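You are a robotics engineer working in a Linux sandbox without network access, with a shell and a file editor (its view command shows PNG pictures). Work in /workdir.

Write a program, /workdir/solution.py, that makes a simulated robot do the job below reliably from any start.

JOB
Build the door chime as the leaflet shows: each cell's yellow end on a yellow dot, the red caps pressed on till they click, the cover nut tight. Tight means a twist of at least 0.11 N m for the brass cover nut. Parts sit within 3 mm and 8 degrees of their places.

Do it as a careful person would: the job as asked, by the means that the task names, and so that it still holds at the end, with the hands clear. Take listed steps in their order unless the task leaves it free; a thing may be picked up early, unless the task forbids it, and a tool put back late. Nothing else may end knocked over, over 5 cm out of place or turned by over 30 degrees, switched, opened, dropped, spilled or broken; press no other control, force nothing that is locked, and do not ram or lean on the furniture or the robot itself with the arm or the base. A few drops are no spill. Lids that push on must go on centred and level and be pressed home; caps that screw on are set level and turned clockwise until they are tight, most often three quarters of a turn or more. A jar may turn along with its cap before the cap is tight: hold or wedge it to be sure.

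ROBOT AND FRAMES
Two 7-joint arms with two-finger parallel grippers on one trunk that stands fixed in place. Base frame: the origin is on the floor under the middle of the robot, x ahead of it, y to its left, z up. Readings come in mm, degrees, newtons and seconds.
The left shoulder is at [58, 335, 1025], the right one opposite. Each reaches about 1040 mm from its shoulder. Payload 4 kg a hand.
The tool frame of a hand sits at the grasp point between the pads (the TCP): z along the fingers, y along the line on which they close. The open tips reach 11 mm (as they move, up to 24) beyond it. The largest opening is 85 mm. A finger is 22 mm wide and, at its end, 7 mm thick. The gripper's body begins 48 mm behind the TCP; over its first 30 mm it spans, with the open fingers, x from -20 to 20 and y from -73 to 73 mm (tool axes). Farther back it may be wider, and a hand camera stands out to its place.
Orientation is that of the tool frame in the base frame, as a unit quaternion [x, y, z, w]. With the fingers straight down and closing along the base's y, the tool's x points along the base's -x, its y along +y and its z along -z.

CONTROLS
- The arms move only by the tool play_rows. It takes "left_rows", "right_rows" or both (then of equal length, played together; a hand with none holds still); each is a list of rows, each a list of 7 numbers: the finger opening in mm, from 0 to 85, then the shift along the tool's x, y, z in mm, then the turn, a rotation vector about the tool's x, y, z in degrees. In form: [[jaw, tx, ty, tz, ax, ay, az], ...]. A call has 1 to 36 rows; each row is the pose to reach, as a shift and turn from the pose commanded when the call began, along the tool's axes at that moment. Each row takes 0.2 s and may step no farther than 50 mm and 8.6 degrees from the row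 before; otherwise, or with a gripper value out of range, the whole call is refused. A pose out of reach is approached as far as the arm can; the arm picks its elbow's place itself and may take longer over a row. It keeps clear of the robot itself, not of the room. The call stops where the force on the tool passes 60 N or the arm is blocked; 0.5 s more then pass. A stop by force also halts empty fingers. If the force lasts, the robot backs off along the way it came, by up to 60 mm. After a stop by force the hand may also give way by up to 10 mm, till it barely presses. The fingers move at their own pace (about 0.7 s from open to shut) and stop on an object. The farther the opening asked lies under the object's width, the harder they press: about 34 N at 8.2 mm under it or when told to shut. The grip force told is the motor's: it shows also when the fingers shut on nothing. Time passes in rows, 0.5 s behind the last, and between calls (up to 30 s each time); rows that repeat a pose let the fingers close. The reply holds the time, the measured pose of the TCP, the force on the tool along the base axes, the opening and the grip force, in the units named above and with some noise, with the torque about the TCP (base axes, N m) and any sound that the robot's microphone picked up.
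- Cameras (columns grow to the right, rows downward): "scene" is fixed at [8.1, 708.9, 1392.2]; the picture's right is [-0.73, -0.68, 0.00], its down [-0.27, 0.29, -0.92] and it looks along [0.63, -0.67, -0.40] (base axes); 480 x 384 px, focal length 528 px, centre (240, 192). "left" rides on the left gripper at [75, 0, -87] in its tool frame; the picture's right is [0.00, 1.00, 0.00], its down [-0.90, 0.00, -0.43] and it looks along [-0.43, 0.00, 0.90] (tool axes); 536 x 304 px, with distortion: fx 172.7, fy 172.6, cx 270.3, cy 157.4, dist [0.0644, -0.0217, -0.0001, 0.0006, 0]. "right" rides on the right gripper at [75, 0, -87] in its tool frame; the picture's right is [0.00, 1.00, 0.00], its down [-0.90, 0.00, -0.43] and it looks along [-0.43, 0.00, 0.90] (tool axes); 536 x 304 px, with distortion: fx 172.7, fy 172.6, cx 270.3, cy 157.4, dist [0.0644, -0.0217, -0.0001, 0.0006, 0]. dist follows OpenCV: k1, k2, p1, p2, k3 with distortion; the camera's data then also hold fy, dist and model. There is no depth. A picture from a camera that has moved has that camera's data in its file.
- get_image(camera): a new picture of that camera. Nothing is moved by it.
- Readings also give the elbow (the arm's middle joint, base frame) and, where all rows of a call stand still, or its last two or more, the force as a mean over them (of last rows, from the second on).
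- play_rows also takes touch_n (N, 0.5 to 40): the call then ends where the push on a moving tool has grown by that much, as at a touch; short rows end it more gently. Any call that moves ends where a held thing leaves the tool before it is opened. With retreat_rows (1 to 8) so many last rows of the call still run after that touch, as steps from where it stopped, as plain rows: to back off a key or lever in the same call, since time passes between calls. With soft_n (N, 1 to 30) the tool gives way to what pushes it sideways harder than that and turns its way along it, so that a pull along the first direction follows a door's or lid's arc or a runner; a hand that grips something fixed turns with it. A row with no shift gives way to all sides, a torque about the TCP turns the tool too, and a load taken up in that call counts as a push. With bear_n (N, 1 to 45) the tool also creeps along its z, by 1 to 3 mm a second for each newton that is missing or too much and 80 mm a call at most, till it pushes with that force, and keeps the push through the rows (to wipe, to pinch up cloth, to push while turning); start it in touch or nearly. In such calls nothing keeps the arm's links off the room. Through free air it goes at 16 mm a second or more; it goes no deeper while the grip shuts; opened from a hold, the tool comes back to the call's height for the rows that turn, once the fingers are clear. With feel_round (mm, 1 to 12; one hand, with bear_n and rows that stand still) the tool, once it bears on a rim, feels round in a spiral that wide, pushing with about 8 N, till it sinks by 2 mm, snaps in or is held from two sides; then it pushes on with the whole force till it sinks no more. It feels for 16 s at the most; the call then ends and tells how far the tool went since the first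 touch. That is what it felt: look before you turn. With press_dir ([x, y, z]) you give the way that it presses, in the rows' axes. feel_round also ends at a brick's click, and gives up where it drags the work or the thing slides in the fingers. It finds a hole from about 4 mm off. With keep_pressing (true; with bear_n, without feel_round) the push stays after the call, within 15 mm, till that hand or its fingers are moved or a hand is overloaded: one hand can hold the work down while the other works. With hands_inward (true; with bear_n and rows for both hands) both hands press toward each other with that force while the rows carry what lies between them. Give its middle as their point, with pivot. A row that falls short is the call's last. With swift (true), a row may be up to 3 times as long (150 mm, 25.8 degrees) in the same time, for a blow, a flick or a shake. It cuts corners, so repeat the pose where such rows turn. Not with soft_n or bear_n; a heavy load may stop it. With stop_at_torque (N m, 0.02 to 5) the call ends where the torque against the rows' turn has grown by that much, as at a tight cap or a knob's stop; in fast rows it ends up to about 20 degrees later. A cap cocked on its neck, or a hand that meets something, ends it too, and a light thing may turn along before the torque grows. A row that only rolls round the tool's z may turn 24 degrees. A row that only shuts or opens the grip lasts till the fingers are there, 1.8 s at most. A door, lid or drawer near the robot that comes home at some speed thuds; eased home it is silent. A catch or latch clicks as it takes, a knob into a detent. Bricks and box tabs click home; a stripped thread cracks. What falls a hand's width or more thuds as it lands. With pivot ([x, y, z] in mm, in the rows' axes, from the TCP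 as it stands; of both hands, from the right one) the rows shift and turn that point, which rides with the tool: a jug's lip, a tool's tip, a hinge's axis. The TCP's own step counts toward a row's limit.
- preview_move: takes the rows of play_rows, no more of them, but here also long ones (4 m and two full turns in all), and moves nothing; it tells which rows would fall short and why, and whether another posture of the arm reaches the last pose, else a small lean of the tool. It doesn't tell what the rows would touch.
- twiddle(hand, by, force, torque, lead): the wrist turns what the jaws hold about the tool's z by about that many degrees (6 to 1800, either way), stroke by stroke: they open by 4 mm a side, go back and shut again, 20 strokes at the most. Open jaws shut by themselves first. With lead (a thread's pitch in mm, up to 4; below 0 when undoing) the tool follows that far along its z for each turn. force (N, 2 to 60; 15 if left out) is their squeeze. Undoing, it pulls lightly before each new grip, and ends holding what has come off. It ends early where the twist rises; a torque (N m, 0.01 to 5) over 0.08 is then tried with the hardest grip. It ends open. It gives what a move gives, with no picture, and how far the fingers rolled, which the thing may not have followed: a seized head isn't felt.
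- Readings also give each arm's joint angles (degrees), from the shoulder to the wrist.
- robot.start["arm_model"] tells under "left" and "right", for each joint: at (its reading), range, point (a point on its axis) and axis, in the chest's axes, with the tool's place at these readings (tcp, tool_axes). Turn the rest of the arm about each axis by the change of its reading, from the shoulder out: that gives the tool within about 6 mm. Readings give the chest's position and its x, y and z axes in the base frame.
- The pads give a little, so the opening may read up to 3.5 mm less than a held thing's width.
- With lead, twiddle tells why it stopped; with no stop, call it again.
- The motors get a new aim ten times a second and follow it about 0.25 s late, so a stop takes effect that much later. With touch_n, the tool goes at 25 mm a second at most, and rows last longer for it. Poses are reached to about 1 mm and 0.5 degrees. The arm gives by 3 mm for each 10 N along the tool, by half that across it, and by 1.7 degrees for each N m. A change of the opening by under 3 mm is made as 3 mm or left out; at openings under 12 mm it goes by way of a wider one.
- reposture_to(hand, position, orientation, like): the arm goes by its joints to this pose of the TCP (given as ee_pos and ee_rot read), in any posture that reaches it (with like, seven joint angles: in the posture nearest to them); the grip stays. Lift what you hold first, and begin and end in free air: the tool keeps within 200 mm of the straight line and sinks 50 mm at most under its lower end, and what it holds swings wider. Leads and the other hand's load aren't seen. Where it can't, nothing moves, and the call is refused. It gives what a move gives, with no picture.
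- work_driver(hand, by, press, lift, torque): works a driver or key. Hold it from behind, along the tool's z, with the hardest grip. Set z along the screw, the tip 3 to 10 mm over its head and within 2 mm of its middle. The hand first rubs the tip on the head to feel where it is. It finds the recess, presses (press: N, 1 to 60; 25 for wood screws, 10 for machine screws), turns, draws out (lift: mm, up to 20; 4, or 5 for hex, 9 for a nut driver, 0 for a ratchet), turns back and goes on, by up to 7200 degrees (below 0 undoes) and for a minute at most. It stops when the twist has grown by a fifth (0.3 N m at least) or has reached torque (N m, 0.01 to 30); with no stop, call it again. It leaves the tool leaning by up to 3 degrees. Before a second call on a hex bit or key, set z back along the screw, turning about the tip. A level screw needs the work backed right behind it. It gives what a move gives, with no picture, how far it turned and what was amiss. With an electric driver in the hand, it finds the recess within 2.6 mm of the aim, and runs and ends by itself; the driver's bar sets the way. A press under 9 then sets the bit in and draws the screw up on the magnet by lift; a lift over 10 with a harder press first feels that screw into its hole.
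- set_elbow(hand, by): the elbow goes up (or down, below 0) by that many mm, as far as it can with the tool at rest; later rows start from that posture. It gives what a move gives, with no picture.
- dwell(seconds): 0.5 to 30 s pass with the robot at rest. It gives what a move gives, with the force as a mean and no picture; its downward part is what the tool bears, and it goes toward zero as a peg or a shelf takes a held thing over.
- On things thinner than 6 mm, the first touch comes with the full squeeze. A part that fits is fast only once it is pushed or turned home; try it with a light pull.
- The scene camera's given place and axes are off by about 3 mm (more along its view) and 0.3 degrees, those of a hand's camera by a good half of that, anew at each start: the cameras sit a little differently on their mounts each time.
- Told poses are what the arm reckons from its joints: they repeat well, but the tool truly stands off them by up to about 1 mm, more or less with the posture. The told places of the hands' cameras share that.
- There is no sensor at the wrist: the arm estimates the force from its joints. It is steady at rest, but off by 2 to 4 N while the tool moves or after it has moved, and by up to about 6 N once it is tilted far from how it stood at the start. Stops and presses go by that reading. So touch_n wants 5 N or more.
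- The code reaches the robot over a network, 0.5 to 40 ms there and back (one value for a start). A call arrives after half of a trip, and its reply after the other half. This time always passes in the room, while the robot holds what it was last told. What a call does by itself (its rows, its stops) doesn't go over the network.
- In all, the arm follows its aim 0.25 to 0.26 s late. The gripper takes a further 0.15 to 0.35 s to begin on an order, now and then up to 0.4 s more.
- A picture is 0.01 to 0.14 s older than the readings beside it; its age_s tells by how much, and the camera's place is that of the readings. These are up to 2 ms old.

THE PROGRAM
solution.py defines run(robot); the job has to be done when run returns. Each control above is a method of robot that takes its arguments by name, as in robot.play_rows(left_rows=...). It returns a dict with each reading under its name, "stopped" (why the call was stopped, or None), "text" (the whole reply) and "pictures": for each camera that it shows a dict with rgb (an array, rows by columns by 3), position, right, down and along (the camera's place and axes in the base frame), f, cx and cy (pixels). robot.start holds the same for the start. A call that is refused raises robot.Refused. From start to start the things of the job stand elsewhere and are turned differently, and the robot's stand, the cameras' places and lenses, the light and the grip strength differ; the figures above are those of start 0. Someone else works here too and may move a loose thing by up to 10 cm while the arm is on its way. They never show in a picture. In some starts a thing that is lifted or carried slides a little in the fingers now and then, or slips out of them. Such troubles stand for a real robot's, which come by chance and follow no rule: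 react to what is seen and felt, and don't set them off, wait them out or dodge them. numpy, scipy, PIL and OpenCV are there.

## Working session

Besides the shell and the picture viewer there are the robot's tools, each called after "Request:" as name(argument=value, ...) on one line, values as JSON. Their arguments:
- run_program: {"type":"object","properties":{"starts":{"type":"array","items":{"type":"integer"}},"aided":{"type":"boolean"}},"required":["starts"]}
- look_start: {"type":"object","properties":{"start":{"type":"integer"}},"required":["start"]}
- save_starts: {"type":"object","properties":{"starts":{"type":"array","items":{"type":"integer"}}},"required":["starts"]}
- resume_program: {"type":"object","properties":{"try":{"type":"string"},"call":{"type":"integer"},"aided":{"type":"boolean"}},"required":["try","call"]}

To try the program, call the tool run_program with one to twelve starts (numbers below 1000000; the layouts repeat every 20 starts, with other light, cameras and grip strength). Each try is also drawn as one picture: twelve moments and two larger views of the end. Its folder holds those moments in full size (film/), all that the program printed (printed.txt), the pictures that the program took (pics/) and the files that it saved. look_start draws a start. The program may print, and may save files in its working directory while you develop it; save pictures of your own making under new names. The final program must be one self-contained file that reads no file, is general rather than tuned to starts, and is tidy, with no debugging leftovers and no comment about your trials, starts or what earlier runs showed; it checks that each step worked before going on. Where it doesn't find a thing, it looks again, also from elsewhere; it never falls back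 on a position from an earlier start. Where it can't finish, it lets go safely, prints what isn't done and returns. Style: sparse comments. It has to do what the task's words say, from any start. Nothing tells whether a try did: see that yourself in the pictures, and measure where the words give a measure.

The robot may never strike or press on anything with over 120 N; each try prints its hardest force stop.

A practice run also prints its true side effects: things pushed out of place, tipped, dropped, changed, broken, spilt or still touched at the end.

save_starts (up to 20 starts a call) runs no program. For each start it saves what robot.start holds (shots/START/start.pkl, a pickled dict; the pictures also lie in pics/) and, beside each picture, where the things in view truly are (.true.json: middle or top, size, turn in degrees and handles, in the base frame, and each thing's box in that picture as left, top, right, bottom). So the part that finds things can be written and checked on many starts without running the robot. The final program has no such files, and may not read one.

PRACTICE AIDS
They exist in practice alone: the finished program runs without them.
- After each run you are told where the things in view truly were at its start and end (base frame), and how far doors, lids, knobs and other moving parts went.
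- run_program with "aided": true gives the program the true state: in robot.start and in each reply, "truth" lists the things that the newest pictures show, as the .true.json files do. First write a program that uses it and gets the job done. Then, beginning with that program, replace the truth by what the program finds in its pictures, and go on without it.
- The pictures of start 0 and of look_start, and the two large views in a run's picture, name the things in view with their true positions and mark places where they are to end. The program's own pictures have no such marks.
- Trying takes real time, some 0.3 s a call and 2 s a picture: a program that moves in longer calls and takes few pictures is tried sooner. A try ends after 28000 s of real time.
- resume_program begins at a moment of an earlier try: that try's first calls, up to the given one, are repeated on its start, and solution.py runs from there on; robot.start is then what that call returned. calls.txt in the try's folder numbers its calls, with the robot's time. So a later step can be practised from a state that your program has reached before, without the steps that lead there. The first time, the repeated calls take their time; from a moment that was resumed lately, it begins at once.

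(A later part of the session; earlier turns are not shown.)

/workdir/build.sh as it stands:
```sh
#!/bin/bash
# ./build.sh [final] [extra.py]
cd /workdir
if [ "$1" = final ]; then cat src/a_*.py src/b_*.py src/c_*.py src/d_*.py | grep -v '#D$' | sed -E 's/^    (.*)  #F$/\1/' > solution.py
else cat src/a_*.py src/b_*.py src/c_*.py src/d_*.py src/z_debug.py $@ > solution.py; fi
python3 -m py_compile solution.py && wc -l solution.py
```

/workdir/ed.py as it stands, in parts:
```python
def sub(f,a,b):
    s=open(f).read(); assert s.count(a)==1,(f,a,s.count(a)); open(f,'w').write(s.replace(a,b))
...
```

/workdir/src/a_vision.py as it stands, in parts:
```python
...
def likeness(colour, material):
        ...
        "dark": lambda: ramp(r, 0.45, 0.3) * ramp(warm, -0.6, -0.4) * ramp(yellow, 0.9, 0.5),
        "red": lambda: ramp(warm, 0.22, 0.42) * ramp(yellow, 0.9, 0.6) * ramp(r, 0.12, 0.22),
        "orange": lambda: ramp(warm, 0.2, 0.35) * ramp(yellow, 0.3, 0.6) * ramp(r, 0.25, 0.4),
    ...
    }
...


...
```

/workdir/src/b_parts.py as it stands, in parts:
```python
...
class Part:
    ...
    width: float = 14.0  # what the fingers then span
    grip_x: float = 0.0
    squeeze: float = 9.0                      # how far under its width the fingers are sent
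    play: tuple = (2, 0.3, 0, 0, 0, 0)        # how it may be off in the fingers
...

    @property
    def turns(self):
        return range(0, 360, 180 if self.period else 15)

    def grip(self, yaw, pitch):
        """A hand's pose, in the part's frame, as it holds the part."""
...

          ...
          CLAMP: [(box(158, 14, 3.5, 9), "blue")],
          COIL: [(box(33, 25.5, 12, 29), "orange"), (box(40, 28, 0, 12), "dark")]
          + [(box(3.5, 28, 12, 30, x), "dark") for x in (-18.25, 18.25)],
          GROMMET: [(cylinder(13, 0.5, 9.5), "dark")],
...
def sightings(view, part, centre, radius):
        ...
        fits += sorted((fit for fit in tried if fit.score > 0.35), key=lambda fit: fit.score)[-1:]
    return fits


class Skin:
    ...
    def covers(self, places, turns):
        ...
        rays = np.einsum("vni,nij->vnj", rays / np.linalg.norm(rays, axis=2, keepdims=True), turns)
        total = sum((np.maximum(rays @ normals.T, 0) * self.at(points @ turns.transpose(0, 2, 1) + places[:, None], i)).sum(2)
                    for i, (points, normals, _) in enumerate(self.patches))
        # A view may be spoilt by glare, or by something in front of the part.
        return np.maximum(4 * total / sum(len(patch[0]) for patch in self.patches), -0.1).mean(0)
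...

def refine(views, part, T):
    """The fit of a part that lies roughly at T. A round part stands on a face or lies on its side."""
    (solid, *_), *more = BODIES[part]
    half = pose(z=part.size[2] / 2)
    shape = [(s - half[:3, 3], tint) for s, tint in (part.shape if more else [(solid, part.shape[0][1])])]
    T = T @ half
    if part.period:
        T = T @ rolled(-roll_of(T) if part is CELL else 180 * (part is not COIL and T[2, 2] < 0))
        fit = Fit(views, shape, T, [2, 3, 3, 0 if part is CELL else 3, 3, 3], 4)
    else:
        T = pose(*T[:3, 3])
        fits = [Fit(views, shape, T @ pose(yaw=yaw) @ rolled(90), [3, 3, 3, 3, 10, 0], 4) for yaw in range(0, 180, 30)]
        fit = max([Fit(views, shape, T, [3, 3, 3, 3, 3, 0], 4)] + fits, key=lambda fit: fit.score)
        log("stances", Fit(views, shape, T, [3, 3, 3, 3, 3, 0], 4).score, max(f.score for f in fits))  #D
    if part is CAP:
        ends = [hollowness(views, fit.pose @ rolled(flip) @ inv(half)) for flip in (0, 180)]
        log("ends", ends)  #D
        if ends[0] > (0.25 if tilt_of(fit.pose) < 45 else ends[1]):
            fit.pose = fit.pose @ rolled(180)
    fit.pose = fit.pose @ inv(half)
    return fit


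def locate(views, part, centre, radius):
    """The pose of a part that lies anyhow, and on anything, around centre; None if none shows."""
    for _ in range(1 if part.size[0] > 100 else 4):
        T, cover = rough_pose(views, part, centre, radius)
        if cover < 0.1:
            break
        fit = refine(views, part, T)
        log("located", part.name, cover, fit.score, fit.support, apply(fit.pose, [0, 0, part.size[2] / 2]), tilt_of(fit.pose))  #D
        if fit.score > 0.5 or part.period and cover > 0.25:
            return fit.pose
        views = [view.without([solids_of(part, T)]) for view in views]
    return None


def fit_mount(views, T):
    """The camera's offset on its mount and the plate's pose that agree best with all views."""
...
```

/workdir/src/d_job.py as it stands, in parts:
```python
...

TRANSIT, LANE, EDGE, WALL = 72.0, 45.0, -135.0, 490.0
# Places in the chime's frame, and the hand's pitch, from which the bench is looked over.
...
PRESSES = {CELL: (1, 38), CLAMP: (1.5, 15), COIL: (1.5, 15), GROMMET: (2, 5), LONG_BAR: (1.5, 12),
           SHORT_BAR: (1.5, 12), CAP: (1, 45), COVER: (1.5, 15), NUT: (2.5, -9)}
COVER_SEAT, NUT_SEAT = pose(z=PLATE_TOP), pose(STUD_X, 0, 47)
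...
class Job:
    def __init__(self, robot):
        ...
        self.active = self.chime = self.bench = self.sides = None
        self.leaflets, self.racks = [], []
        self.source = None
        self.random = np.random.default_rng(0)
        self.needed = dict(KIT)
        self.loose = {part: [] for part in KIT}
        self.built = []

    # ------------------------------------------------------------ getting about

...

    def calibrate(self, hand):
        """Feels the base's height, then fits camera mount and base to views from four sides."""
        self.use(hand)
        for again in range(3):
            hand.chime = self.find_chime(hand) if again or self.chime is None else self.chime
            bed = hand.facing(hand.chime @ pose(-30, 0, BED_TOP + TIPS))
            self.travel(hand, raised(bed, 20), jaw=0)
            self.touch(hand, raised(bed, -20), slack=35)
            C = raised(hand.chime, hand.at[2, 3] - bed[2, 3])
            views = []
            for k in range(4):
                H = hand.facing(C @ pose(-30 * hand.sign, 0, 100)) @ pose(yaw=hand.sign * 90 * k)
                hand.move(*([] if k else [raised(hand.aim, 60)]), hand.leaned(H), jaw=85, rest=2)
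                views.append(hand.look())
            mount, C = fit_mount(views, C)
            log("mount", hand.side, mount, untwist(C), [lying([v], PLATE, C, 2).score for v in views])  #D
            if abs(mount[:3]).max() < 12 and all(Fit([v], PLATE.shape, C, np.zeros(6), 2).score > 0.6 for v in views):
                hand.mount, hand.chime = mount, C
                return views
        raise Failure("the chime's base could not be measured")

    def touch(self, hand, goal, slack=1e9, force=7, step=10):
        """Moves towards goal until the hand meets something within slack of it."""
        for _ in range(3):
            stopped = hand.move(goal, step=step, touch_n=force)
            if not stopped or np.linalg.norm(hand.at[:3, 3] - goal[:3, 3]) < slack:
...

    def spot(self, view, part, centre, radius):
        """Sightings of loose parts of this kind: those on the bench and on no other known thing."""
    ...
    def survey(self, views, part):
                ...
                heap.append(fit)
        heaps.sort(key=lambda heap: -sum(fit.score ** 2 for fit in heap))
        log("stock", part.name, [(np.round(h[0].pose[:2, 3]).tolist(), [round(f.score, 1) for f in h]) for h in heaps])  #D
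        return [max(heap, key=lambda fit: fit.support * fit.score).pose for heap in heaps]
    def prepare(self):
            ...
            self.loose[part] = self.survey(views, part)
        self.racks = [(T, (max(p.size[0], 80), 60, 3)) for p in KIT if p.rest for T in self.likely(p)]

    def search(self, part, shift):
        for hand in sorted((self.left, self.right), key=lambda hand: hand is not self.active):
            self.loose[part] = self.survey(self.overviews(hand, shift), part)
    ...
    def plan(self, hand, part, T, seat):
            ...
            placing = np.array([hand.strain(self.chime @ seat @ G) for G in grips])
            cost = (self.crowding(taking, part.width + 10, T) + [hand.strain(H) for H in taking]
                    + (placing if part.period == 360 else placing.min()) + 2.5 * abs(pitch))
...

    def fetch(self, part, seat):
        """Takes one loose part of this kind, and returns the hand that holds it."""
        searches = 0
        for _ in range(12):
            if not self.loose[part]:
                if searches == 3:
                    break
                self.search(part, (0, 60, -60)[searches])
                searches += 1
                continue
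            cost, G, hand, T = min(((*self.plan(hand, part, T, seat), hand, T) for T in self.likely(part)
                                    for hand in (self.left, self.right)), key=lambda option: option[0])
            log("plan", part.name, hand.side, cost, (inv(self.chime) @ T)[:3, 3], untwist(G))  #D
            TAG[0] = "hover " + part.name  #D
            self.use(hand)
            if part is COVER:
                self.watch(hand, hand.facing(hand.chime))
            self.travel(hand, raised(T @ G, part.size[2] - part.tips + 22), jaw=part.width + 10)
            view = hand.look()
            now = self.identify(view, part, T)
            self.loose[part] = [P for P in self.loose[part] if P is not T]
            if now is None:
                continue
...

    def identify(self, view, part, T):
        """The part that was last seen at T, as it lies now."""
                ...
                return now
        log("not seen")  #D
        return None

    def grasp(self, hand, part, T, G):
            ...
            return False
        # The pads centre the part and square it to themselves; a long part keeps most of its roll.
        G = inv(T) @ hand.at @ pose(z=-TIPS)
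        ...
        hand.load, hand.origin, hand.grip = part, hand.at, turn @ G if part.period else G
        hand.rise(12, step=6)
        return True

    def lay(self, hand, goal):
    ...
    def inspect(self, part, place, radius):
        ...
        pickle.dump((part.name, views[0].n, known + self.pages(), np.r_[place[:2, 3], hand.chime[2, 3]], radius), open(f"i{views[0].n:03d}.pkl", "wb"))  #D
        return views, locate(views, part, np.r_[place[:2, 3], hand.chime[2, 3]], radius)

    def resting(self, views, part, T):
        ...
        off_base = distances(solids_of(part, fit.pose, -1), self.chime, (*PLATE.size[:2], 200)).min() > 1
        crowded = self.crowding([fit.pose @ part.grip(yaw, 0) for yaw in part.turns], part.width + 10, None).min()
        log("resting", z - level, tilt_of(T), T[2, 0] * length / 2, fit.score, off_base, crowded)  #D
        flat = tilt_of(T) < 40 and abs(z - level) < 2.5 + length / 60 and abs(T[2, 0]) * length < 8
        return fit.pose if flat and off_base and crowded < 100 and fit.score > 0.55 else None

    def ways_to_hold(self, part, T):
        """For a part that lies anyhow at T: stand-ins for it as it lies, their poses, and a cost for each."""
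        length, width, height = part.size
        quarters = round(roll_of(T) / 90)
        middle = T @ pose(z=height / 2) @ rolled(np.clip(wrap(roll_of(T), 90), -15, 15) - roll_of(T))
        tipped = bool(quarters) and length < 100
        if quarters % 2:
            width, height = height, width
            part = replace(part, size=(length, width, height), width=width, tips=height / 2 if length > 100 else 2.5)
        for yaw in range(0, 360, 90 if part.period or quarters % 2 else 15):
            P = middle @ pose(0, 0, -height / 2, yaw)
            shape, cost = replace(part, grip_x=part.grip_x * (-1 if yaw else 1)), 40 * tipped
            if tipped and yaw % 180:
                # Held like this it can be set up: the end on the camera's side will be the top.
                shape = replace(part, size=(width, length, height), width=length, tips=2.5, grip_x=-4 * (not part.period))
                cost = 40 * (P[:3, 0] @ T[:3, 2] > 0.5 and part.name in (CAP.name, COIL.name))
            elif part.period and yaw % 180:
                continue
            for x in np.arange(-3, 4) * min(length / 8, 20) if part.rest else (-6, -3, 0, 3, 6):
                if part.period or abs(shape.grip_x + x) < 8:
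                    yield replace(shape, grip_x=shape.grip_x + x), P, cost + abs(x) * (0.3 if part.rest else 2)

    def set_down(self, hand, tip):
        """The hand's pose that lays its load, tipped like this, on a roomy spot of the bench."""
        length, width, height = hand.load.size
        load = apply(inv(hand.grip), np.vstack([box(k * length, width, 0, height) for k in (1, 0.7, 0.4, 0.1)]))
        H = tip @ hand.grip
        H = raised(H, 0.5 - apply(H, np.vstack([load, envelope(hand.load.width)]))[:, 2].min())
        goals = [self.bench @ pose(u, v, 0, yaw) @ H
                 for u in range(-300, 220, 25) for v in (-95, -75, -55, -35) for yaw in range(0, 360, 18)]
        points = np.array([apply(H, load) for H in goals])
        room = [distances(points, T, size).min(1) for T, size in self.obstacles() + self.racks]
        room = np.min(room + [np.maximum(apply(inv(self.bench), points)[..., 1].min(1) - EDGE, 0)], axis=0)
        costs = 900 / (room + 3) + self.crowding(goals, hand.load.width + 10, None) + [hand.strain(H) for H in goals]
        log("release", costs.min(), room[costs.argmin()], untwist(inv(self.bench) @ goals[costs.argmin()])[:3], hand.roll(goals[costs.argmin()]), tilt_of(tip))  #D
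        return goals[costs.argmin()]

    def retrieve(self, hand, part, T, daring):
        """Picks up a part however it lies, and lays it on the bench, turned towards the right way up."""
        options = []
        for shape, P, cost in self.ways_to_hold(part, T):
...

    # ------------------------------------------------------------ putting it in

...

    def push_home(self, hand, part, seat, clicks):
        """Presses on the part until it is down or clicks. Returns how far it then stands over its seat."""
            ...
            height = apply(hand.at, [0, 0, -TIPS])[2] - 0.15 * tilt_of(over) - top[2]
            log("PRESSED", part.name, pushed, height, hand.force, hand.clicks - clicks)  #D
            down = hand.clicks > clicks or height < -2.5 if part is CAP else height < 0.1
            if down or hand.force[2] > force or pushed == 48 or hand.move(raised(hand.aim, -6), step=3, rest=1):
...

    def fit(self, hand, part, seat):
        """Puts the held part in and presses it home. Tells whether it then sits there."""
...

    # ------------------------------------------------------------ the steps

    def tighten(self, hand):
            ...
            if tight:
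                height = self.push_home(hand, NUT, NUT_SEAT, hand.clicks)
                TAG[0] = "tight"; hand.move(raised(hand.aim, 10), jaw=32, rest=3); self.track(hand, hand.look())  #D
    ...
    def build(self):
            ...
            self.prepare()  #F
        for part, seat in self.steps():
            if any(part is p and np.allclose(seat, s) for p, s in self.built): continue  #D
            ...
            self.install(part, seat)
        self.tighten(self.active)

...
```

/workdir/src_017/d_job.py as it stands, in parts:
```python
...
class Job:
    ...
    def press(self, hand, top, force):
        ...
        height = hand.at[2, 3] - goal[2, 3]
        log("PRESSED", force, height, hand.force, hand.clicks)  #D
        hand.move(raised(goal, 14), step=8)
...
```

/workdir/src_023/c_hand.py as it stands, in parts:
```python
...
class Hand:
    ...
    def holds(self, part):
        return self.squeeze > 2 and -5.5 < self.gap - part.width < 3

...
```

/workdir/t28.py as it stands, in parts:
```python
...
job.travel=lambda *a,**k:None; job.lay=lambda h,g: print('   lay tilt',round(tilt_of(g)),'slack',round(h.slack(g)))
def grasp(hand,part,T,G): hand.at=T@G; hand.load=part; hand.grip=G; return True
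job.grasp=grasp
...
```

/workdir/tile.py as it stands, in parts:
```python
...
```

```bash
cd /workdir && cat > t39.py <<'EOF'
from t31 import *
ims=[]
for f in ('3/i046','7/i045','3/i042'):
    run,n,part,vs,centre,radius,tr=case('runs/023_start'+f+'.pkl'); t=tr[0]
    T=pose(*t['centre'],t['yaw']); s=Skin(vs,part)
    for yaw in (0,90): print(f,yaw,s.covers(T[None,:3,3],(T@pose(yaw=yaw))[None,:3,:3]),centre,t['centre'])
    for v in vs[::2]:
        im=draw(v,sc=1); ims.append(im); v.rgb=np.dstack([likeness(v.colour,'orange')*255,likeness(v.colour,'dark')*120,likeness(v.colour,'dark')*120]); ims.append(draw(v,sc=1))
cv2.imwrite('mine/o.png',tile(ims,4,0.8))
EOF
python3 t39.py
```

```text
3/i046 0 [0.] [377.9 -35.7 904.7] [378.0, -36.0, 920.0]
3/i046 90 [0.08] [377.9 -35.7 904.7] [378.0, -36.0, 920.0]
7/i045 0 [0.04] [ 600.4 -274.8  905. ] [601.0, -275.0, 920.0]
7/i045 90 [0.12] [ 600.4 -274.8  905. ] [601.0, -275.0, 920.0]
3/i042 0 [0.06] [ 479.1 -215.5  904.7] [479.0, -221.0, 920.0]
3/i042 90 [0.13] [ 479.1 -215.5  904.7] [479.0, -221.0, 920.0]
```

View /workdir/mine/o.png

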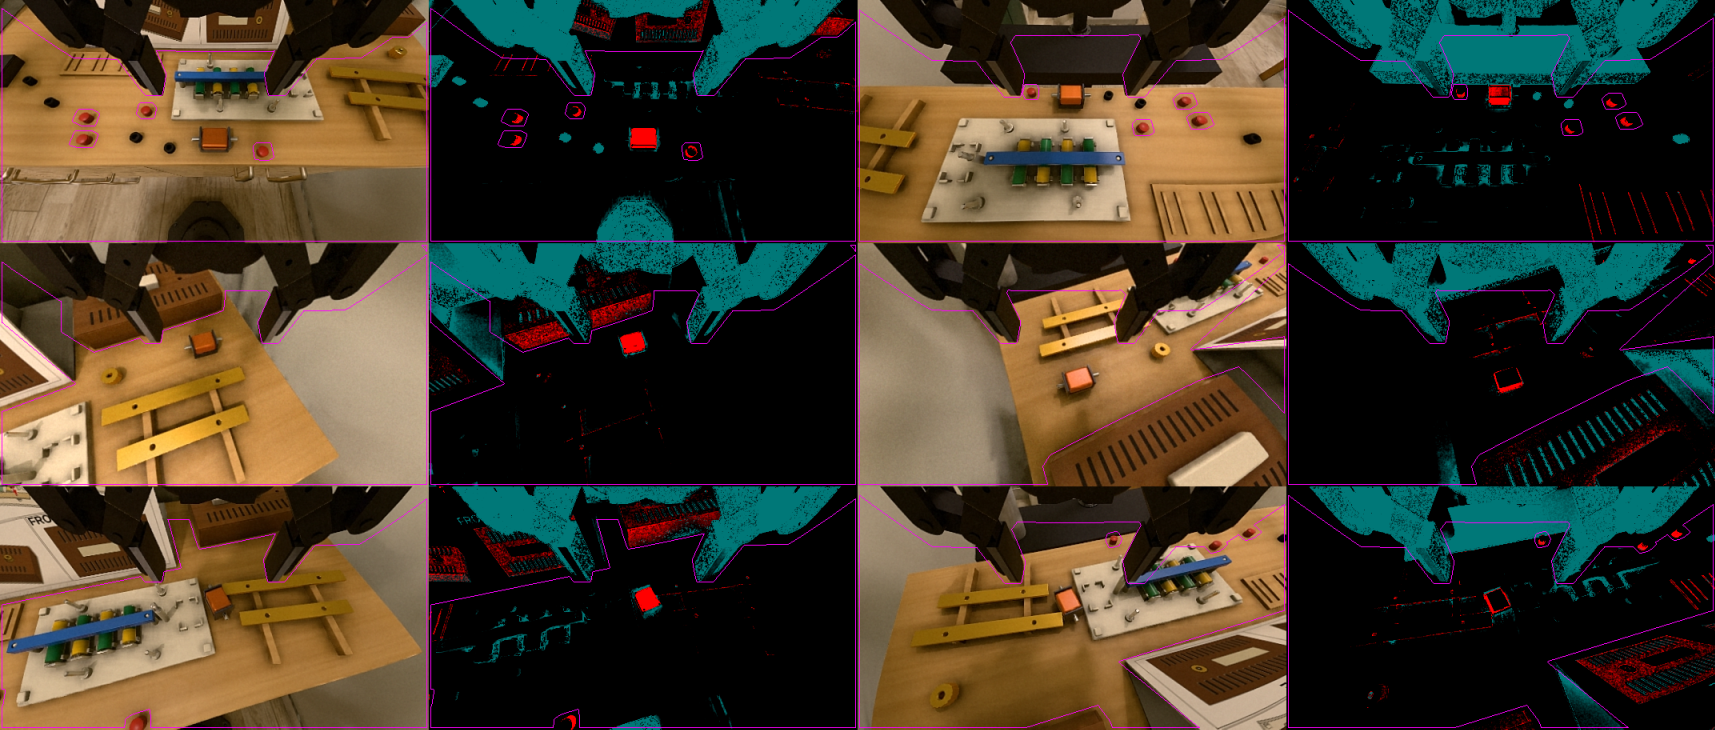

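```bash
cd /workdir && cat > e.py <<'EOF'
from ed import *
sub(B,'''COIL: [(box(33, 25.5, 12, 29), "orange"), (box(40, 28, 0, 12), "dark")]
          + [(box(3.5, 28, 12, 30, x), "dark") for x in (-18.25, 18.25)],''','''COIL: [(box(33, 25.5, 12, 29), "orange", "red"), (box(40, 28, 0, 12), "grey")]
          + [(box(3.5, 28, 12, 30, x), "grey") for x in (-18.25, 18.25)],''')
sub(A,'''        "red": lambda''','''        "grey": lambda: ramp(r, 0.6, 0.45) * ramp(warm, 0.1, 0.0) * ramp(warm, -0.7, -0.5),
        "red": lambda''')
sub(B,'''        total = sum((np.maximum(rays @ normals.T, 0) * self.at(points @ turns.transpose(0, 2, 1) + places[:, None], i)).sum(2)
                    for i, (points, normals, _) in enumerate(self.patches))
''','''        main, *others = (
            (np.maximum(rays @ normals.T, 0) * self.at(points @ turns.transpose(0, 2, 1) + places[:, None], i)).sum(2)
            for i, (points, normals, _) in enumerate(self.patches))
        total = main + np.minimum(sum(others), 2 * np.maximum(main, 0))
''')
between(B,"def refine(","def locate(",'''def refine(views, part, T):
    """The fit of a part that lies roughly at T. A round part stands on a face or lies on its side."""
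    half = pose(z=part.size[2] / 2)
    shape = [(solid - half[:3, 3], tint) for solid, tint in part.shape]
    T = T @ half
    if part is COIL or part is COVER:
        fit = Fit(views, shape, T, [2, 3, 3, 3, 3, 3], 4)
    elif part.period:
        T = T @ rolled(-roll_of(T))
        fit = Fit(views, shape, T, [2, 3, 3, 0, 3, 3], 4)
        for roll in () if part is CELL else (-60, -30, 30, 60, 90):
            other = Fit(views, shape, T @ rolled(roll), [2, 3, 3, 3, 3, 3], 4)
            fit = other if other.score > fit.score + 0.12 else fit
    elif part is NUT:
        fit = Fit(views, shape, T @ rolled(180 * (T[2, 2] < 0)), [1, 1, 1, 3, 3, 0], 2)
    else:
        T = pose(*T[:3, 3])
        fits = [Fit(views, shape, T @ pose(yaw=yaw) @ rolled(90), [3, 3, 3, 3, 10, 0], 4) for yaw in range(0, 180, 30)]
        fit = max([Fit(views, shape, T, [3, 3, 3, 3, 3, 0], 4)] + fits, key=lambda fit: fit.score)
    if part is CAP:
        ends = [hollowness(views, fit.pose @ rolled(flip) @ inv(half)) for flip in (0, 180)]
        log("ends", ends)  #D
        if ends[0] > (0.25 if tilt_of(fit.pose) < 45 else ends[1]):
            fit.pose = fit.pose @ rolled(180)
    fit.pose = fit.pose @ inv(half)
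    return fit


''')
EOF
python3 e.py; time python3 t38.py coil clamp "long bar" "short bar" nut
```

```text
3/i030 coil cov 0.32 tilt 25 fit 0.56 tilt 26 true 22 d [ 0 1 -1] [-1 1 0]
3/i038 coil cov 0.31 tilt 20 fit 0.56 tilt 22 true 19 d [ 0 0 -1] [-1 1 0]
3/i042 coil cov 0.18 tilt  4 fit 0.52 tilt  1 true  0 d [0 0 0] [ 0 0 -1]
3/i046 coil cov 0.16 tilt  7 fit 0.53 tilt  4 true  0 d [-1 -2 1] [-1 -1 -2]
4/i082 coil cov 0.42 tilt 66 fit 0.42 tilt 59 true 58 d [ 3 1 -1] [2 0 1]
7/i045 coil cov 0.15 tilt  4 fit 0.56 tilt  2 true  0 d [1 0 0] [ 1 1 -1]
9/i030 coil cov 0.36 tilt 88 fit 0.43 tilt 89 true 90 d [ 0 -1 -1] [ 0 -1 0]
1/i033 clamp cov 0.55 tilt  4 fit 0.87 tilt  1 true  2 d [ 0 -3 -4] [1 1 0]
1/i041 clamp cov 0.39 tilt 29 fit 0.95 tilt  0 true  0 d [ 0 -3 -1] [0 0 1]
2/i047 clamp cov 0.49 tilt 42 fit 0.81 tilt  1 true  6 d [-1 -5 -3] [ 0 -1 0]
2/i055 clamp cov 0.47 tilt 25 fit 0.83 tilt  2 true  2 d [ 0 -6 -2] [ 0 -1 1]
2/i071 clamp cov 0.32 tilt 63 fit 0.93 tilt  0 true  0 d [ 2 -3 1] [ 0 -1 1]
2/i083 clamp cov 0.33 tilt 64 fit 0.98 tilt  0 true  0 d [ 3 -4 1] [ 1 -1 1]
2/i087 clamp cov 0.34 tilt 145 fit 0.90 tilt  0 true  0 d [-1 1 2] [ 0 -1 1]
4/i029 clamp cov 0.60 tilt 21 fit 0.85 tilt  1 true  2 d [ 1 3 -2] [ 0 -1 1]
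4/i057 clamp cov 0.53 tilt 33 fit 0.97 tilt  0 true  0 d [2 2 0] [1 0 2]
5/i067 clamp cov 0.59 tilt 167 fit 0.91 tilt 32 true 14 d [1 1 2] [0 0 3]
5/i075 clamp cov 0.66 tilt 161 fit 0.92 tilt 26 true 10 d [1 3 0] [0 0 1]
5/i083 clamp cov 0.37 tilt 29 fit 0.98 tilt  0 true  0 d [ 0 -4 -1] [0 0 1]
6/i037 clamp cov 0.54 tilt 24 fit 0.91 tilt 26 true 11 d [ 0 -2 -3] [ 0 -1 1]
6/i053 clamp cov 0.70 tilt 32 fit 0.77 tilt  8 true 21 d [ 1 4 -4] [ 0 1 -3]
6/i057 clamp cov 0.55 tilt 166 fit 0.98 tilt  0 true  0 d [1 0 1] [0 0 0]
7/i033 clamp cov 0.57 tilt 36 fit 0.87 tilt  0 true  0 d [ 0 -2 -2] [1 1 1]
3/i065 long cov 0.82 tilt 175 fit 0.67 tilt  2 true 163 d [ 0 -1 -4] [-1 0 -2]
3/i069 long cov 0.33 tilt 167 fit 0.86 tilt  0 true 180 d [0 3 1] [-1 0 -1]
7/i088 long cov 0.66 tilt 158 fit 0.81 tilt  0 true  1 d [ 1 -1 -4] [ 1 1 -1]
7/i096 long cov 0.30 tilt 165 fit 0.79 tilt  1 true  0 d [0 5 1] [-1 1 -1]
3/i081 short cov 0.67 tilt 165 fit 0.86 tilt  0 true  0 d [ 0 -5 -1] [ 0 0 -1]
3/i091 short cov 0.67 tilt 162 fit 0.46 tilt  9 true 31 d [ 2 -1 -7] [ 0 0 -2]
3/i095 short cov 0.41 tilt 166 fit 0.94 tilt  0 true  0 d [-1 4 1] [-1 0 -1]
6/i086 short cov 0.68 tilt 165 fit 0.79 tilt 12 true 12 d [ 1 -3 -1] [ 1 -1 -1]
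6/i094 short cov 0.41 tilt 169 fit 0.66 tilt  0 true  0 d [0 4 1] [ 0 -1 -2]
3/i175 nut cov 0.68 tilt 162 fit 0.78 tilt  7 at [ 512. -183. 960.]
3/i179 nut cov 0.48 tilt 165 fit 0.88 tilt  5 at [ 519. -181. 960.]
6/i112 nut cov 0.20 tilt  8 fit 0.40 tilt  8 at [349. -33. 914.]
real	0m26.685s
user	0m50.612s
sys	0m1.713s
```

```bash
cd /workdir && cat > t40.py <<'EOF'
from t31 import *
from multiprocessing import Pool
import collections
cs=pickle.load(open('mine/cases023.pkl','rb'))
def log(*a): pass
import t6; t6.log=log
def one(f):
    run,n,part,vs,centre,radius,tr=case(f); h=[0,0,part.size[2]/2]; out=[]
    for k in range(2):
        T,c=rough_pose(vs,part,centre,170); fit=refine(vs,part,T); P=apply(fit.pose,h)
        d=min([np.linalg.norm(np.array(t['centre'])-P) for t in tr] or [99])
        t=min(tr,key=lambda t:np.linalg.norm(np.array(t['centre'])-P)) if tr else None
        if part is NUT and k==0 and f[-7:-4] in('175','179','112'): d=0
        out.append((part.name,d<7,round(float(c),2),round(fit.score,2),f[14:-4],np.round(P).astype(int).tolist(),round(tilt_of(fit.pose)),t and t['tilt']))
        if d>=7: break
        vs=[v.without([solids_of(part,fit.pose,3)]) for v in vs]
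    return out
if __name__=='__main__':
    fs=[]
    for name in cs:
        last=None
        for f,tr,ce,r in cs[name]:
            t=min(tr,key=lambda t:np.linalg.norm(np.array(t['centre'])-ce)) if tr else None
            if 'start0' in f: continue
            key=(f[:16],t['tilt']//8,t['centre'][2]//3,t['centre'][1]//30) if t else f
            if key!=last: fs.append(f)
            last=key
    R=[x for o in Pool(2).imap(one,fs) for x in o]; pickle.dump(R,open('mine/R.pkl','wb'))
    for name in cs:
        print(name,'POS',sorted((r[2],r[3]) for r in R if r[0]==name and r[1])[:5],'n',sum(r[0]==name and r[1] for r in R))
        print('    NEG',[r[2:6] for r in sorted((r for r in R if r[0]==name and not r[1]),key=lambda r:-r[2]-r[3]/2)[:4]])
        print('    TILT',[r[4:] for r in R if r[0]==name and r[1] and name in('cap','grommet') and abs(r[6]-r[7])>20 and not(name=='grommet' and abs(r[6]+r[7]-180)<20)])
EOF
time python3 t40.py
```

```text
cell POS [(0.31, 0.7), (0.39, 0.91), (0.44, 0.89), (0.44, 0.9), (0.48, 0.65)] n 27
    NEG [(0.12, 0.02, '2/i033', [215, 106, 1009]), (0.12, 0.02, '2/i040', [214, 89, 1017]), (0.0, 0.0, '1/i022', [333, -35, 1007]), (0.0, 0.0, '2/i025', [357, -242, 1006])]
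    TILT []
clamp POS [(0.32, 0.93), (0.33, 0.98), (0.34, 0.9), (0.37, 0.98), (0.39, 0.95)] n 16
    NEG [(0.0, 0.0, '1/i033', [656, 66, 1027]), (0.0, 0.0, '1/i041', [232, -310, 1035]), (0.0, 0.0, '2/i047', [609, 75, 1048]), (0.0, 0.0, '2/i055', [633, -20, 1064])]
    TILT []
grommet POS [(0.22, 0.95), (0.22, 0.95), (0.27, 0.99), (0.35, 0.45), (0.35, 1.0)] n 6
    NEG [(0.33, 1.0, '7/i079', [478, 321, 909]), (0.27, 0.35, '7/i075', [551, 469, 922]), (0.14, 0.42, '7/i058', [535, 21, 926]), (0.22, 0.12, '1/i068', [307, 132, 933])]
    TILT [('5/i100', [401, -25, 927], 1, 136)]
cover POS [(0.46, 0.92), (0.48, 0.94)] n 2
    NEG [(0.26, 0.02, '1/i092', [265, -198, 933]), (0.04, 0.07, '1/i100', [804, -133, 972])]
    TILT []
coil POS [(0.15, 0.56), (0.16, 0.53), (0.18, 0.52), (0.31, 0.56), (0.32, 0.56)] n 7
    NEG [(-0.0, 0.21, '3/i038', [310, -99, 992]), (-0.0, 0.11, '3/i042', [304, -78, 985]), (0.0, 0.0, '3/i030', [272, -278, 1007]), (0.0, 0.0, '3/i046', [211, 153, 997])]
    TILT []
long bar POS [(0.3, 0.79), (0.33, 0.86), (0.66, 0.81), (0.82, 0.67)] n 4
    NEG [(0.0, 0.0, '3/i065', [664, 92, 1072]), (0.0, 0.0, '3/i069', [219, -181, 1039]), (0.0, 0.0, '7/i088', [698, 153, 1057]), (0.0, 0.0, '7/i096', [248, 359, 1053])]
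    TILT []
short bar POS [(0.41, 0.66), (0.41, 0.94), (0.67, 0.46), (0.67, 0.86), (0.68, 0.79)] n 5
    NEG [(0.02, 0.56, '6/i094', [472, 19, 926]), (0.0, 0.0, '3/i081', [682, -82, 1025]), (-0.0, 0.0, '3/i091', [628, -158, 1028]), (0.0, 0.0, '3/i095', [551, -84, 1062])]
    TILT []
cap POS [(0.25, 0.95), (0.26, 0.82), (0.28, 1.0), (0.36, 0.95), (0.38, 0.9)] n 7
    NEG [(0.24, 0.82, '3/i124', [392, -76, 911]), (-0.17, 0.27, '3/i114', [245, 118, 973]), (-0.18, 0.0, '3/i102', [342, -13, 976]), (-0.2, 0.0, '3/i145', [217, 202, 968])]
    TILT []
nut POS [(0.2, 0.4), (0.46, 0.9), (0.68, 0.78)] n 3
    NEG [(0.61, 0.85, '3/i221', [515, -177, 959]), (0.45, 0.9, '3/i262', [514, -176, 959]), (0.41, 0.89, '3/i192', [514, -177, 959]), (0.45, 0.12, '3/i258', [512, -178, 957])]
    TILT []
real	1m49.031s
user	3m29.565s
sys	0m4.506s
```

```bash
cd /workdir && cat > t41.py <<'EOF'
import glob,re,numpy as np,collections
N={'cover':1,'long bar':1,'short bar':1,'clamp':1,'coil':1,'cell':4,'cap':4,'grommet':4,'nut':1}
P=collections.defaultdict(list);Q=collections.defaultdict(list)
for f in sorted(glob.glob('runs/02[0-3]*/log.txt')):
    s=open(f).read(); m=re.search(r'mount right \[[^]]*\] \[ *([-\d.]+) +([-\d.]+)',s); cx,cy=map(float,m.groups())
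    for name,l in re.findall(r'stock ([a-z ]+) (\[.*)',s)[:9]:
        for i,(p,sc) in enumerate(eval(l)):
            (P if i<N[name] else Q)[name].append((round(sum(x*x for x in sc),2),round(cy-p[1]),round(p[0]-cx),f[5:-8]))
for n in N:
    a=np.array([p[:3] for p in P[n]])
    print(n,len(a),'u',a[:,1].min(),a[:,1].max(),'v',a[:,2].min(),a[:,2].max(),'weakest',[p[:3] for p in sorted(P[n])[:3]])
    print('     false',len(Q[n]),[q[:3] for q in sorted(Q[n])[::-1][:7]])
EOF
python3 t41.py
```

```text
cover 41 u 230.0 258.0 v 197.0 213.0 weakest [(0.81, 235, 210), (0.97, 240, 209), (1.06, 237, 211)]
     false 1 [(0.25, 235, 223)]
long bar 41 u 228.0 268.0 v 12.0 54.0 weakest [(0.72, 259, 22), (0.85, 249, 28), (0.85, 249, 30)]
     false 6 [(0.86, 238, -10), (0.86, 237, -10), (0.75, 239, -10), (0.61, 267, -21), (0.16, 284, -31), (0.16, 279, -31)]
short bar 41 u 223.0 267.0 v -38.0 3.0 weakest [(0.61, 253, -29), (0.72, 252, -22), (0.72, 253, -22)]
     false 3 [(0.36, 233, -28), (0.25, 224, -10), (0.25, 222, -10)]
clamp 41 u 220.0 276.0 v -86.0 -44.0 weakest [(1.62, 253, -76), (1.62, 266, -71), (1.81, 232, -83)]
     false 0 []
coil 41 u 160.0 290.0 v 75.0 101.0 weakest [(0.97, 290, 75), (1.13, 209, 89), (1.21, 188, 91)]
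     false 1 [(0.25, 191, 119)]
cell 164 u -352.0 -155.0 v -27.0 56.0 weakest [(0.49, -304, 54), (0.81, -157, 25), (1.13, -302, 50)]
     false 7 [(0.81, -160, 30), (0.81, -169, 36), (0.81, -170, 37), (0.81, -214, 25), (0.64, -308, 11), (0.36, -303, 37), (0.25, -210, 23)]
cap 164 u -413.0 148.0 v -116.0 178.0 weakest [(1.0, 47, -99), (1.13, -86, -84), (1.28, -376, -27)]
     false 0 []
grommet 164 u -400.0 112.0 v -114.0 181.0 weakest [(1.0, -335, -52), (1.0, -299, -53), (2.0, -382, -114)]
     false 92 [(0.64, -556, 8), (0.49, -489, 300), (0.41, -484, 300), (0.41, -516, 121), (0.36, 376, -180), (0.36, 121, -132), (0.36, -161, -143)]
nut 41 u 65.0 373.0 v -91.0 114.0 weakest [(0.64, 65, -91), (0.81, 67, -91), (1.28, 373, -26)]
     false 0 []
```

```bash
cd /workdir && cat > e.py <<'EOF'
from ed import *
# parts
sub(B,'''    grip_x: float = 0.0
''','''    spare: float = 3.0   # by how much that may be more
    grip_x: float = 0.0
''')
sub(B,'''    def grip(self, yaw, pitch):''','''    @property
    def opening(self):
        return self.width + self.spare + 7

    def grip(self, yaw, pitch):''')
between(B,"def locate(","def fit_mount",'''def locate(views, part, centre, radius):
    """The poses of parts of this kind that lie anyhow, and on anything, around centre."""
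    for _ in range(1 if part.size[0] > 100 else 4):
        T, cover = rough_pose(views, part, centre, radius)
        if cover < 0.1:
            break
        fit = refine(views, part, T)
        log("located", part.name, cover, fit.score, fit.support, apply(fit.pose, [0, 0, part.size[2] / 2]), tilt_of(fit.pose))  #D
        if fit.score > 0.3 and cover + fit.score > 0.62:
            yield fit.pose
        views = [view.without([solids_of(part, T)]) for view in views]


''')
# hand
sub(C,"return self.squeeze > 2 and -5.5 < self.gap - part.width < 3","return (self.squeeze > 2 or self.gap > self.jaw + 3) and -5.5 < self.gap - part.width < part.spare")
# job
sub(D,"TRANSIT, LANE, EDGE, WALL = 72.0, 45.0, -135.0, 490.0","TRANSIT, LANE, EDGE, WALL = 72.0, 45.0, -135.0, 490.0")
sub(D,'''        self.leaflets, self.racks = [], []
        self.source = None
''','''        self.leaflets, self.racks, self.homes = [], [], {}
''')
sub(D,'''        self.built = []

''','''        self.measured = None
        self.todo, self.built = [], []

''')
between(D,"    def calibrate(","    def touch(",'''    def calibrate(self, hand):
        """Views the base from four sides and feels its height, then fits it and the camera's mount."""
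        self.use(hand)
        for again in range(3):
            C = hand.chime = self.find_chime(hand) if again or self.chime is None else self.chime
            views = []
            for k in range(4):
                self.travel(hand, hand.facing(C @ pose(-30 * hand.sign, 0, 105)) @ pose(yaw=hand.sign * 90 * k), jaw=85)
                views.append(hand.look())
            fit = lying(views, PLATE, lying(views, PLATE, C, 12, 30).pose, 4, 10)
            log("plate", untwist(inv(C) @ fit.pose), fit.score)  #D
            if fit.score < 0.3:
                continue
            bed = pose(*apply(fit.pose, [-30, 0, BED_TOP + TIPS]), yaw_of(hand.aim))
            self.travel(hand, raised(bed, 25), jaw=0)
            self.touch(hand, raised(bed, -15), slack=30)
            mount, C = fit_mount(views, raised(fit.pose, hand.at[2, 3] - bed[2, 3]))
            hand.rise(60)
            log("mount", hand.side, mount, untwist(C), [lying([v], PLATE, C, 2).score for v in views])  #D
            if abs(mount[:3]).max() < 12 and all(Fit([v], PLATE.shape, C, np.zeros(6), 2).score > 0.6 for v in views):
                hand.mount, hand.chime = mount, C
                return views
        raise Failure("the chime's base could not be measured")

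''')
sub(D,'''    def spot(self, view''','''    def on_bench(self, T):
        u, v, _ = apply(inv(self.bench), T[:3, 3])
        return abs(u) < WALL and EDGE + 3 < v < BACK

    def spot(self, view''')
sub(D,"TRANSIT, LANE, EDGE, WALL = 72.0, 45.0, -135.0, 490.0","TRANSIT, LANE, EDGE, BACK, WALL = 72.0, 45.0, -135.0, 290.0, 490.0")
sub(D,'''        return fits

    def survey''','''        return [fit for fit in fits if self.on_bench(fit.pose)]

    def survey''')
sub(D,'''        heaps.sort(key=lambda heap: -sum(fit.score ** 2 for fit in heap))
''','''
        def trust(heap):
            return sum(fit.score ** 2 for fit in heap)

        heaps = sorted((heap for heap in heaps if trust(heap) > 0.45), key=trust, reverse=True)
''')
sub(D,'''        self.racks = [(T, (max(p.size[0], 80), 60, 3)) for p in KIT if p.rest for T in self.likely(p)]
''','''        self.racks = [(T, (max(p.size[0], 80), 60, 3)) for p in KIT if p.rest for T in self.likely(p)]
        self.homes = {p: T for p in KIT if p.size[0] > 100 for T in self.likely(p)}
        self.todo = self.steps()
''')
sub(D,"self.crowding(taking, part.width + 10, T)","self.crowding(taking, part.opening, T)")
between(D,"    def fetch(","    def identify(",'''    def fetch(self, part, seat):
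        """Takes the handiest loose part of this kind. Returns the hand, or None if the part has gone."""
        cost, G, hand, T = min(((*self.plan(hand, part, T, seat), hand, T) for T in self.likely(part)
                                for hand in (self.left, self.right)), key=lambda option: option[0])
        log("plan", part.name, hand.side, cost, (inv(self.chime) @ T)[:3, 3], untwist(G))  #D
        TAG[0] = "hover " + part.name  #D
        self.use(hand)
        if part is COVER:
            self.watch(hand, hand.facing(hand.chime))
        self.travel(hand, raised(T @ G, part.size[2] - part.tips + 22), jaw=part.opening)
        now = self.identify(hand.look(), part, T)
        self.loose[part] = [P for P in self.loose[part] if P is not T]
        if now is None:
            return None
        if apart(now, T) > 8 or abs(wrap(yaw_of(now) - yaw_of(T))) > 10:
            self.loose[part].insert(0, now)
            return None
        self.left.clicks = self.right.clicks = 0
        self.grasp(hand, part, now, G)
        return hand

''')
sub(D,'''        log("not seen")  #D
        return None
''','''        log("not seen")  #D
        return T if T is self.measured else None
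''')
between(D,"    def grasp(","        # The pads centre",'''    def grasp(self, hand, part, T, G, short=3):
        """Takes the part, if the fingers get down to within so much of where they should be."""
        goal = hand.leaned(T @ G)
        goal = raised(goal, 0.2 * tilt_of(inv(T @ G) @ goal))
        hand.move(hand.leaned(raised(goal, part.size[2] - part.tips + 4)))
        self.touch(hand, goal, step=10 if short == 3 else 3)
        if hand.at[2, 3] - goal[2, 3] < short:
            hand.set_jaw(part.width - part.squeeze)
        if not hand.holds(part) or hand.jaw > part.width:
            hand.set_jaw(part.opening)
            hand.rise(part.size[2] + 20)
            raise Slipped
''')
sub(D,'''        hand.rise(12, step=6)
        return True
''','''        hand.rise(12, step=6)
''')
sub(D,'''        return views, locate(views, part, np.r_[place[:2, 3], hand.chime[2, 3]], radius)
''','''        found = locate(views, part, np.r_[place[:2, 3], hand.chime[2, 3]], radius)
        return views, next(filter(self.on_bench, found), None)
''')
sub(D,"for yaw in part.turns], part.width + 10, None).min()","for yaw in part.turns], part.opening, None).min()")
sub(D,'''flat = tilt_of(T) < 40 and abs(z - level) < 2.5 + length / 60 and abs(T[2, 0]) * length < 8
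        return fit.pose if flat and off_base and crowded < 100 and fit.score > 0.55 else None''','''flat = tilt_of(T) < 20 and abs(z - level) < 2.5 + length / 100 and abs(T[2, 0]) * length < 8
        return fit.pose if flat and off_base and crowded < 100 and fit.score > 0.4 else None''')
between(D,"    def ways_to_hold(","    # ------------------------------------------------------------ putting it in",'''    def ways_to_hold(self, part, T):
        """For a part that lies anyhow at T: stand-ins for it, their poses, the turn that rights each, and a cost."""
        length, width, height = part.size
        if part is COVER:
            yield from ((replace(part, grip_x=5 * k), T @ pose(yaw=90 + 90 * k), pose(), 0) for k in (-1, 1))
            return
        roll = roll_of(T)
        c, s = np.abs([np.cos(np.radians(roll)), np.sin(np.radians(roll))])
        face, across, tall = (width, height)[int(s > c)], width * c + height * s, width * s + height * c
        if part is CELL or not part.period:
            across, tall = face, (height, width)[int(s > c)]
        middle = pose(*apply(T, [0, 0, height / 2]), yaw_of(T))
        middle = middle @ pitched(np.clip(-np.degrees(np.arcsin(T[2, 0])), -20, 20) * bool(part.period))
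        tipped = abs(roll) > 45
        for yaw in range(0, 360, 180 if length > 100 else 90 if part.period or s > c else 15):
            P = middle @ pose(0, 0, -tall / 2, yaw)
            shape = replace(part, size=(length, across, tall), width=face, spare=across - face + 2,
                            tips=min(part.tips, tall - 12) if part is COIL else part.tips)
            tip, cost = rolled(tipped * (length > 100) * (48 if part is CLAMP else 22)), 40 * tipped
            if yaw % 180 and (part.period or tipped):
                shape = replace(part, size=(across, length, tall), width=length, tips=min(part.tips, 4))
                # Held like this it can be set up: the end on the camera's side will be the top.
                if tipped and (P[:3, 0] @ T[:3, 2] < 0.5 or part not in (CAP, COIL)):
                    tip, cost = pitched(73), 0
                elif part.period:
                    cost += 20
            for x in np.arange(-3, 4) * min(shape.size[0] / 8, 20):
                yield replace(shape, grip_x=x), P, tip, cost + 20 * abs(x + 3.5 * (tip[0, 2] > 0)) / shape.size[0]

    def set_down(self, hand, part, tip):
        """The hand's pose that lays its load, tipped like this, where it came from or on a roomy spot."""
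        length, width, height = hand.load.size
        load = apply(inv(hand.grip), np.vstack([box(k * length, width, 0, height) for k in (1, 0.7, 0.4, 0.1)]))
        H = tip @ hand.grip
        H = raised(H, 0.5 - apply(H, np.vstack([load, envelope(hand.load.width)]))[:, 2].min())
        spots = [self.bench @ pose(u, v) for u in range(-300, 220, 25) for v in (-95, -75, -55, -35)]
        goals = [T @ pose(yaw=yaw) @ H for T in spots for yaw in range(0, 360, 18)]
        if part in self.homes:
            goals = [self.homes[part] @ pose(yaw=yaw) @ H for yaw in (0, 180)]
        points = np.array([apply(H, load) for H in goals])
        room = [distances(points, T, size).min(1) for T, size in self.obstacles() + self.racks]
        room = np.min(room + [np.maximum(apply(inv(self.bench), points)[..., 1].min(1) - EDGE, 0)], axis=0)
        costs = 900 / (room + 3) + self.crowding(goals, hand.load.opening, None) + [hand.strain(H) for H in goals]
        log("release", costs.min(), room[costs.argmin()], untwist(inv(self.bench) @ goals[costs.argmin()])[:3], hand.roll(goals[costs.argmin()]), tilt_of(goals[costs.argmin()]))  #D
        return goals[costs.argmin()]

    def retrieve(self, hand, part, T, daring):
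        """Picks up a part however it lies, and lays it down, turned towards the right way up."""
        options = []
        for shape, P, tip, cost in self.ways_to_hold(part, T):
            length, _, height = shape.size
            highest = height - 2 if shape.width != part.size[0] or part is not COIL else height / 2 - 6
            if part is CELL and length > 20 or not part.period and tilt_of(T) > 45:
                highest = height / 2 + 2.5
            for tips in np.arange(shape.tips, highest, 1.5):
                G = replace(shape, tips=tips).grip(0, 15 * (tip[0, 2] > 0))
                cost_here = cost + 3 * (tips - shape.tips) + hand.strain(P @ G) + self.random.uniform(0, daring)
                options.append((cost_here + self.crowding([P @ G], shape.opening - 2, None)[0],
                                replace(shape, tips=tips), P, G, tip, highest - tips + 0.5))
        cost, shape, P, G, tip, short = min(options, key=lambda option: option[0])
        log("RETRIEVE", part.name, cost, shape.width, shape.spare, shape.tips, shape.grip_x, short, tilt_of(tip), untwist(inv(self.chime) @ P))  #D
        self.travel(hand, raised(P @ G, shape.size[2] - shape.tips + 22), above=15, jaw=shape.opening - 2)
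        self.grasp(hand, shape, P, G, short)
        self.lay(hand, self.set_down(hand, part, tip))

    def seat_under(self, part, T):
        """The open seat that a part at T has gone into, if any."""
        deep = 6 if part is CELL else SEATING[part][0] - 1
        for seat in (seat for p, seat in self.todo if p is part):
            off = inv(self.chime @ seat) @ T
            turn = wrap(yaw_of(off), part.period) if part.period else 0
            if apart(off, pose()) < 4 and off[2, 3] < deep and tilt_of(off) < 15 and abs(turn) < 10:
                return seat
        return None

    def recover(self, part, place):
        """Looks for a stray part around a place and sees to it that it lies well. Tells whether there was one."""
        radius = 170
        for attempt in range(12):
            with suppress(Slipped):
                if self.active.pinches():
                    self.lay(self.active, self.active.origin)
                    place = self.active.at
                views, T = self.inspect(part, place, radius)
                if T is None:
                    return False
                if apart(T, place) > 60:
                    place, radius = T, 60
                    continue
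                self.measured = self.resting(views, part, T)
                if self.measured is not None:
                    self.loose[part].insert(0, self.measured)
                    return True
                seat = self.seat_under(part, T)
                if seat is not None and self.press(self.active, part, seat):
                    return True
                if part is CELL and self.seat_under(part, T @ pose(yaw=180)) is not None:
                    raise Failure("a cell is stuck in a cradle the wrong way round")
                self.retrieve(self.active, part, T, 8 * attempt)
            place, radius = self.active.at, 170
        raise Failure(f"a {part.name} lies where it cannot be got at")

''')
sub(D,"def push_home(self, hand, part, seat, clicks):","def push_home(self, hand, part, seat):")
sub(D,"hand.force, hand.clicks - clicks)","hand.force, hand.clicks)")
sub(D,"down = hand.clicks > clicks or height","down = hand.clicks or height")
sub(D,"self.push_home(hand, NUT, NUT_SEAT, hand.clicks)","self.push_home(hand, NUT, NUT_SEAT)")
between(D,"    def fit(self","    # ------------------------------------------------------------ the steps",'''    def press(self, hand, part, seat):
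        """Presses a part home and ticks its step off. Tells whether it went home."""
        for _ in range(3):
            height = self.push_home(hand, part, seat)
            if abs(height + 1) < PRESSES[part][0] + 1 or part is CAP and hand.clicks:
                self.needed[part] -= 1
                self.built.append((part, seat))
                self.todo = [step for step in self.todo if step[1] is not seat]
                return True
            if part not in (CELL, CAP) or height < -2.5:
                break
            self.watch(hand, hand.aim)
        log("NOT HOME", height)  #D
        if part in (CELL, CAP) and -2.5 < height < 5:
            # Partly in, it would lift the base with it if it were taken out.
            raise Failure(f"a {part.name} could not be pressed home")
        return False

    def attempt(self, part, seat):
        with suppress(Slipped):
            hand = self.fetch(part, seat)
            if hand is None:
                return
            if self.insert(hand, seat):
                hand.set_jaw(part.width + 4)
                hand.move(raised(hand.aim, 8), hand.leaned(raised(hand.aim, part.size[2] - part.tips + 16)), step=8)
                if self.press(hand, part, seat):
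                    return
        log("SLIPPED" if not self.active.load else "NOT IN", part.name)  #D
        self.recover(part, self.active.at)

    def install(self, part, seat):
        """Keeps at it until one more part of this kind is in."""
        count, shifts = self.needed[part], [-60, 60, 0]
        for _ in range(16):
            if self.loose[part]:
                self.attempt(part, seat)
            elif shifts:
                self.search(part, shifts.pop())
            if self.needed[part] < count:
                return
        raise Failure(f"the {part.name} did not go into its place" if self.loose[part] else f"no {part.name} was found")

''')
between(D,"        for part, seat in self.steps():","        self.tighten(self.active)",'''        while self.todo:
            log("STEP", self.todo[0][0].name); dump(self, 1)  #D
            self.install(*self.todo[0])
''')
sub(D,"CAP: (1, 45), COVER","CAP: (0.5, 45), COVER")
EOF
python3 e.py && ./build.sh && cat t28.py | head -40
```

```text
1573 solution.py
# offline smoke test of the planners
from t6 import *
import types
st=pickle.load(open(glob.glob('shots/*/start.pkl')[0],'rb'))
job=Job(types.SimpleNamespace(start=st)); job.chime=job.bench=pose(525,20,905,-90); job.sides=[1,-1,1,-1]
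job.built=job.steps()[:6]; job.racks=[(job.bench@pose(u,40,5.4),(80,60,3)) for u in (-160,-205,-250,-295)]
job.source=job.bench@pose(240,200)
for h in (job.left,job.right): h.chime=job.chime
job.travel=lambda *a,**k:None; job.lay=lambda h,g: print('   lay tilt',round(tilt_of(g)),'slack',round(h.slack(g)))
def grasp(hand,part,T,G): hand.at=T@G; hand.load=part; hand.grip=G; return True
job.grasp=grasp
for part,T in [(CAP,pose(-150,-20,7,30)@rolled(90)@pose(z=-6)),(CAP,pose(-150,-20,6)@rolled(180)@pose(z=-6)),(GROMMET,pose(-20,40,8)),(COIL,pose(150,-20,14,30)@rolled(90)@pose(z=-15)),(CLAMP,pose(200,-80,7)@rolled(90)@pose(z=-4.5)),(LONG_BAR,pose(0,36,18)@rolled(80)@pose(z=-2)),(CELL,pose(-130,0,4,20)@pitched(-10)),(NUT,pose(200,-60,11)@rolled(90)@pose(z=-7)),(COVER,pose(100,0,30)@pitched(-15))]:
    t0=time.time(); job.retrieve(job.left if T[0,3]<0 else job.right,part,job.chime@T,0); print('   ',round(time.time()-t0,1),'s')
```

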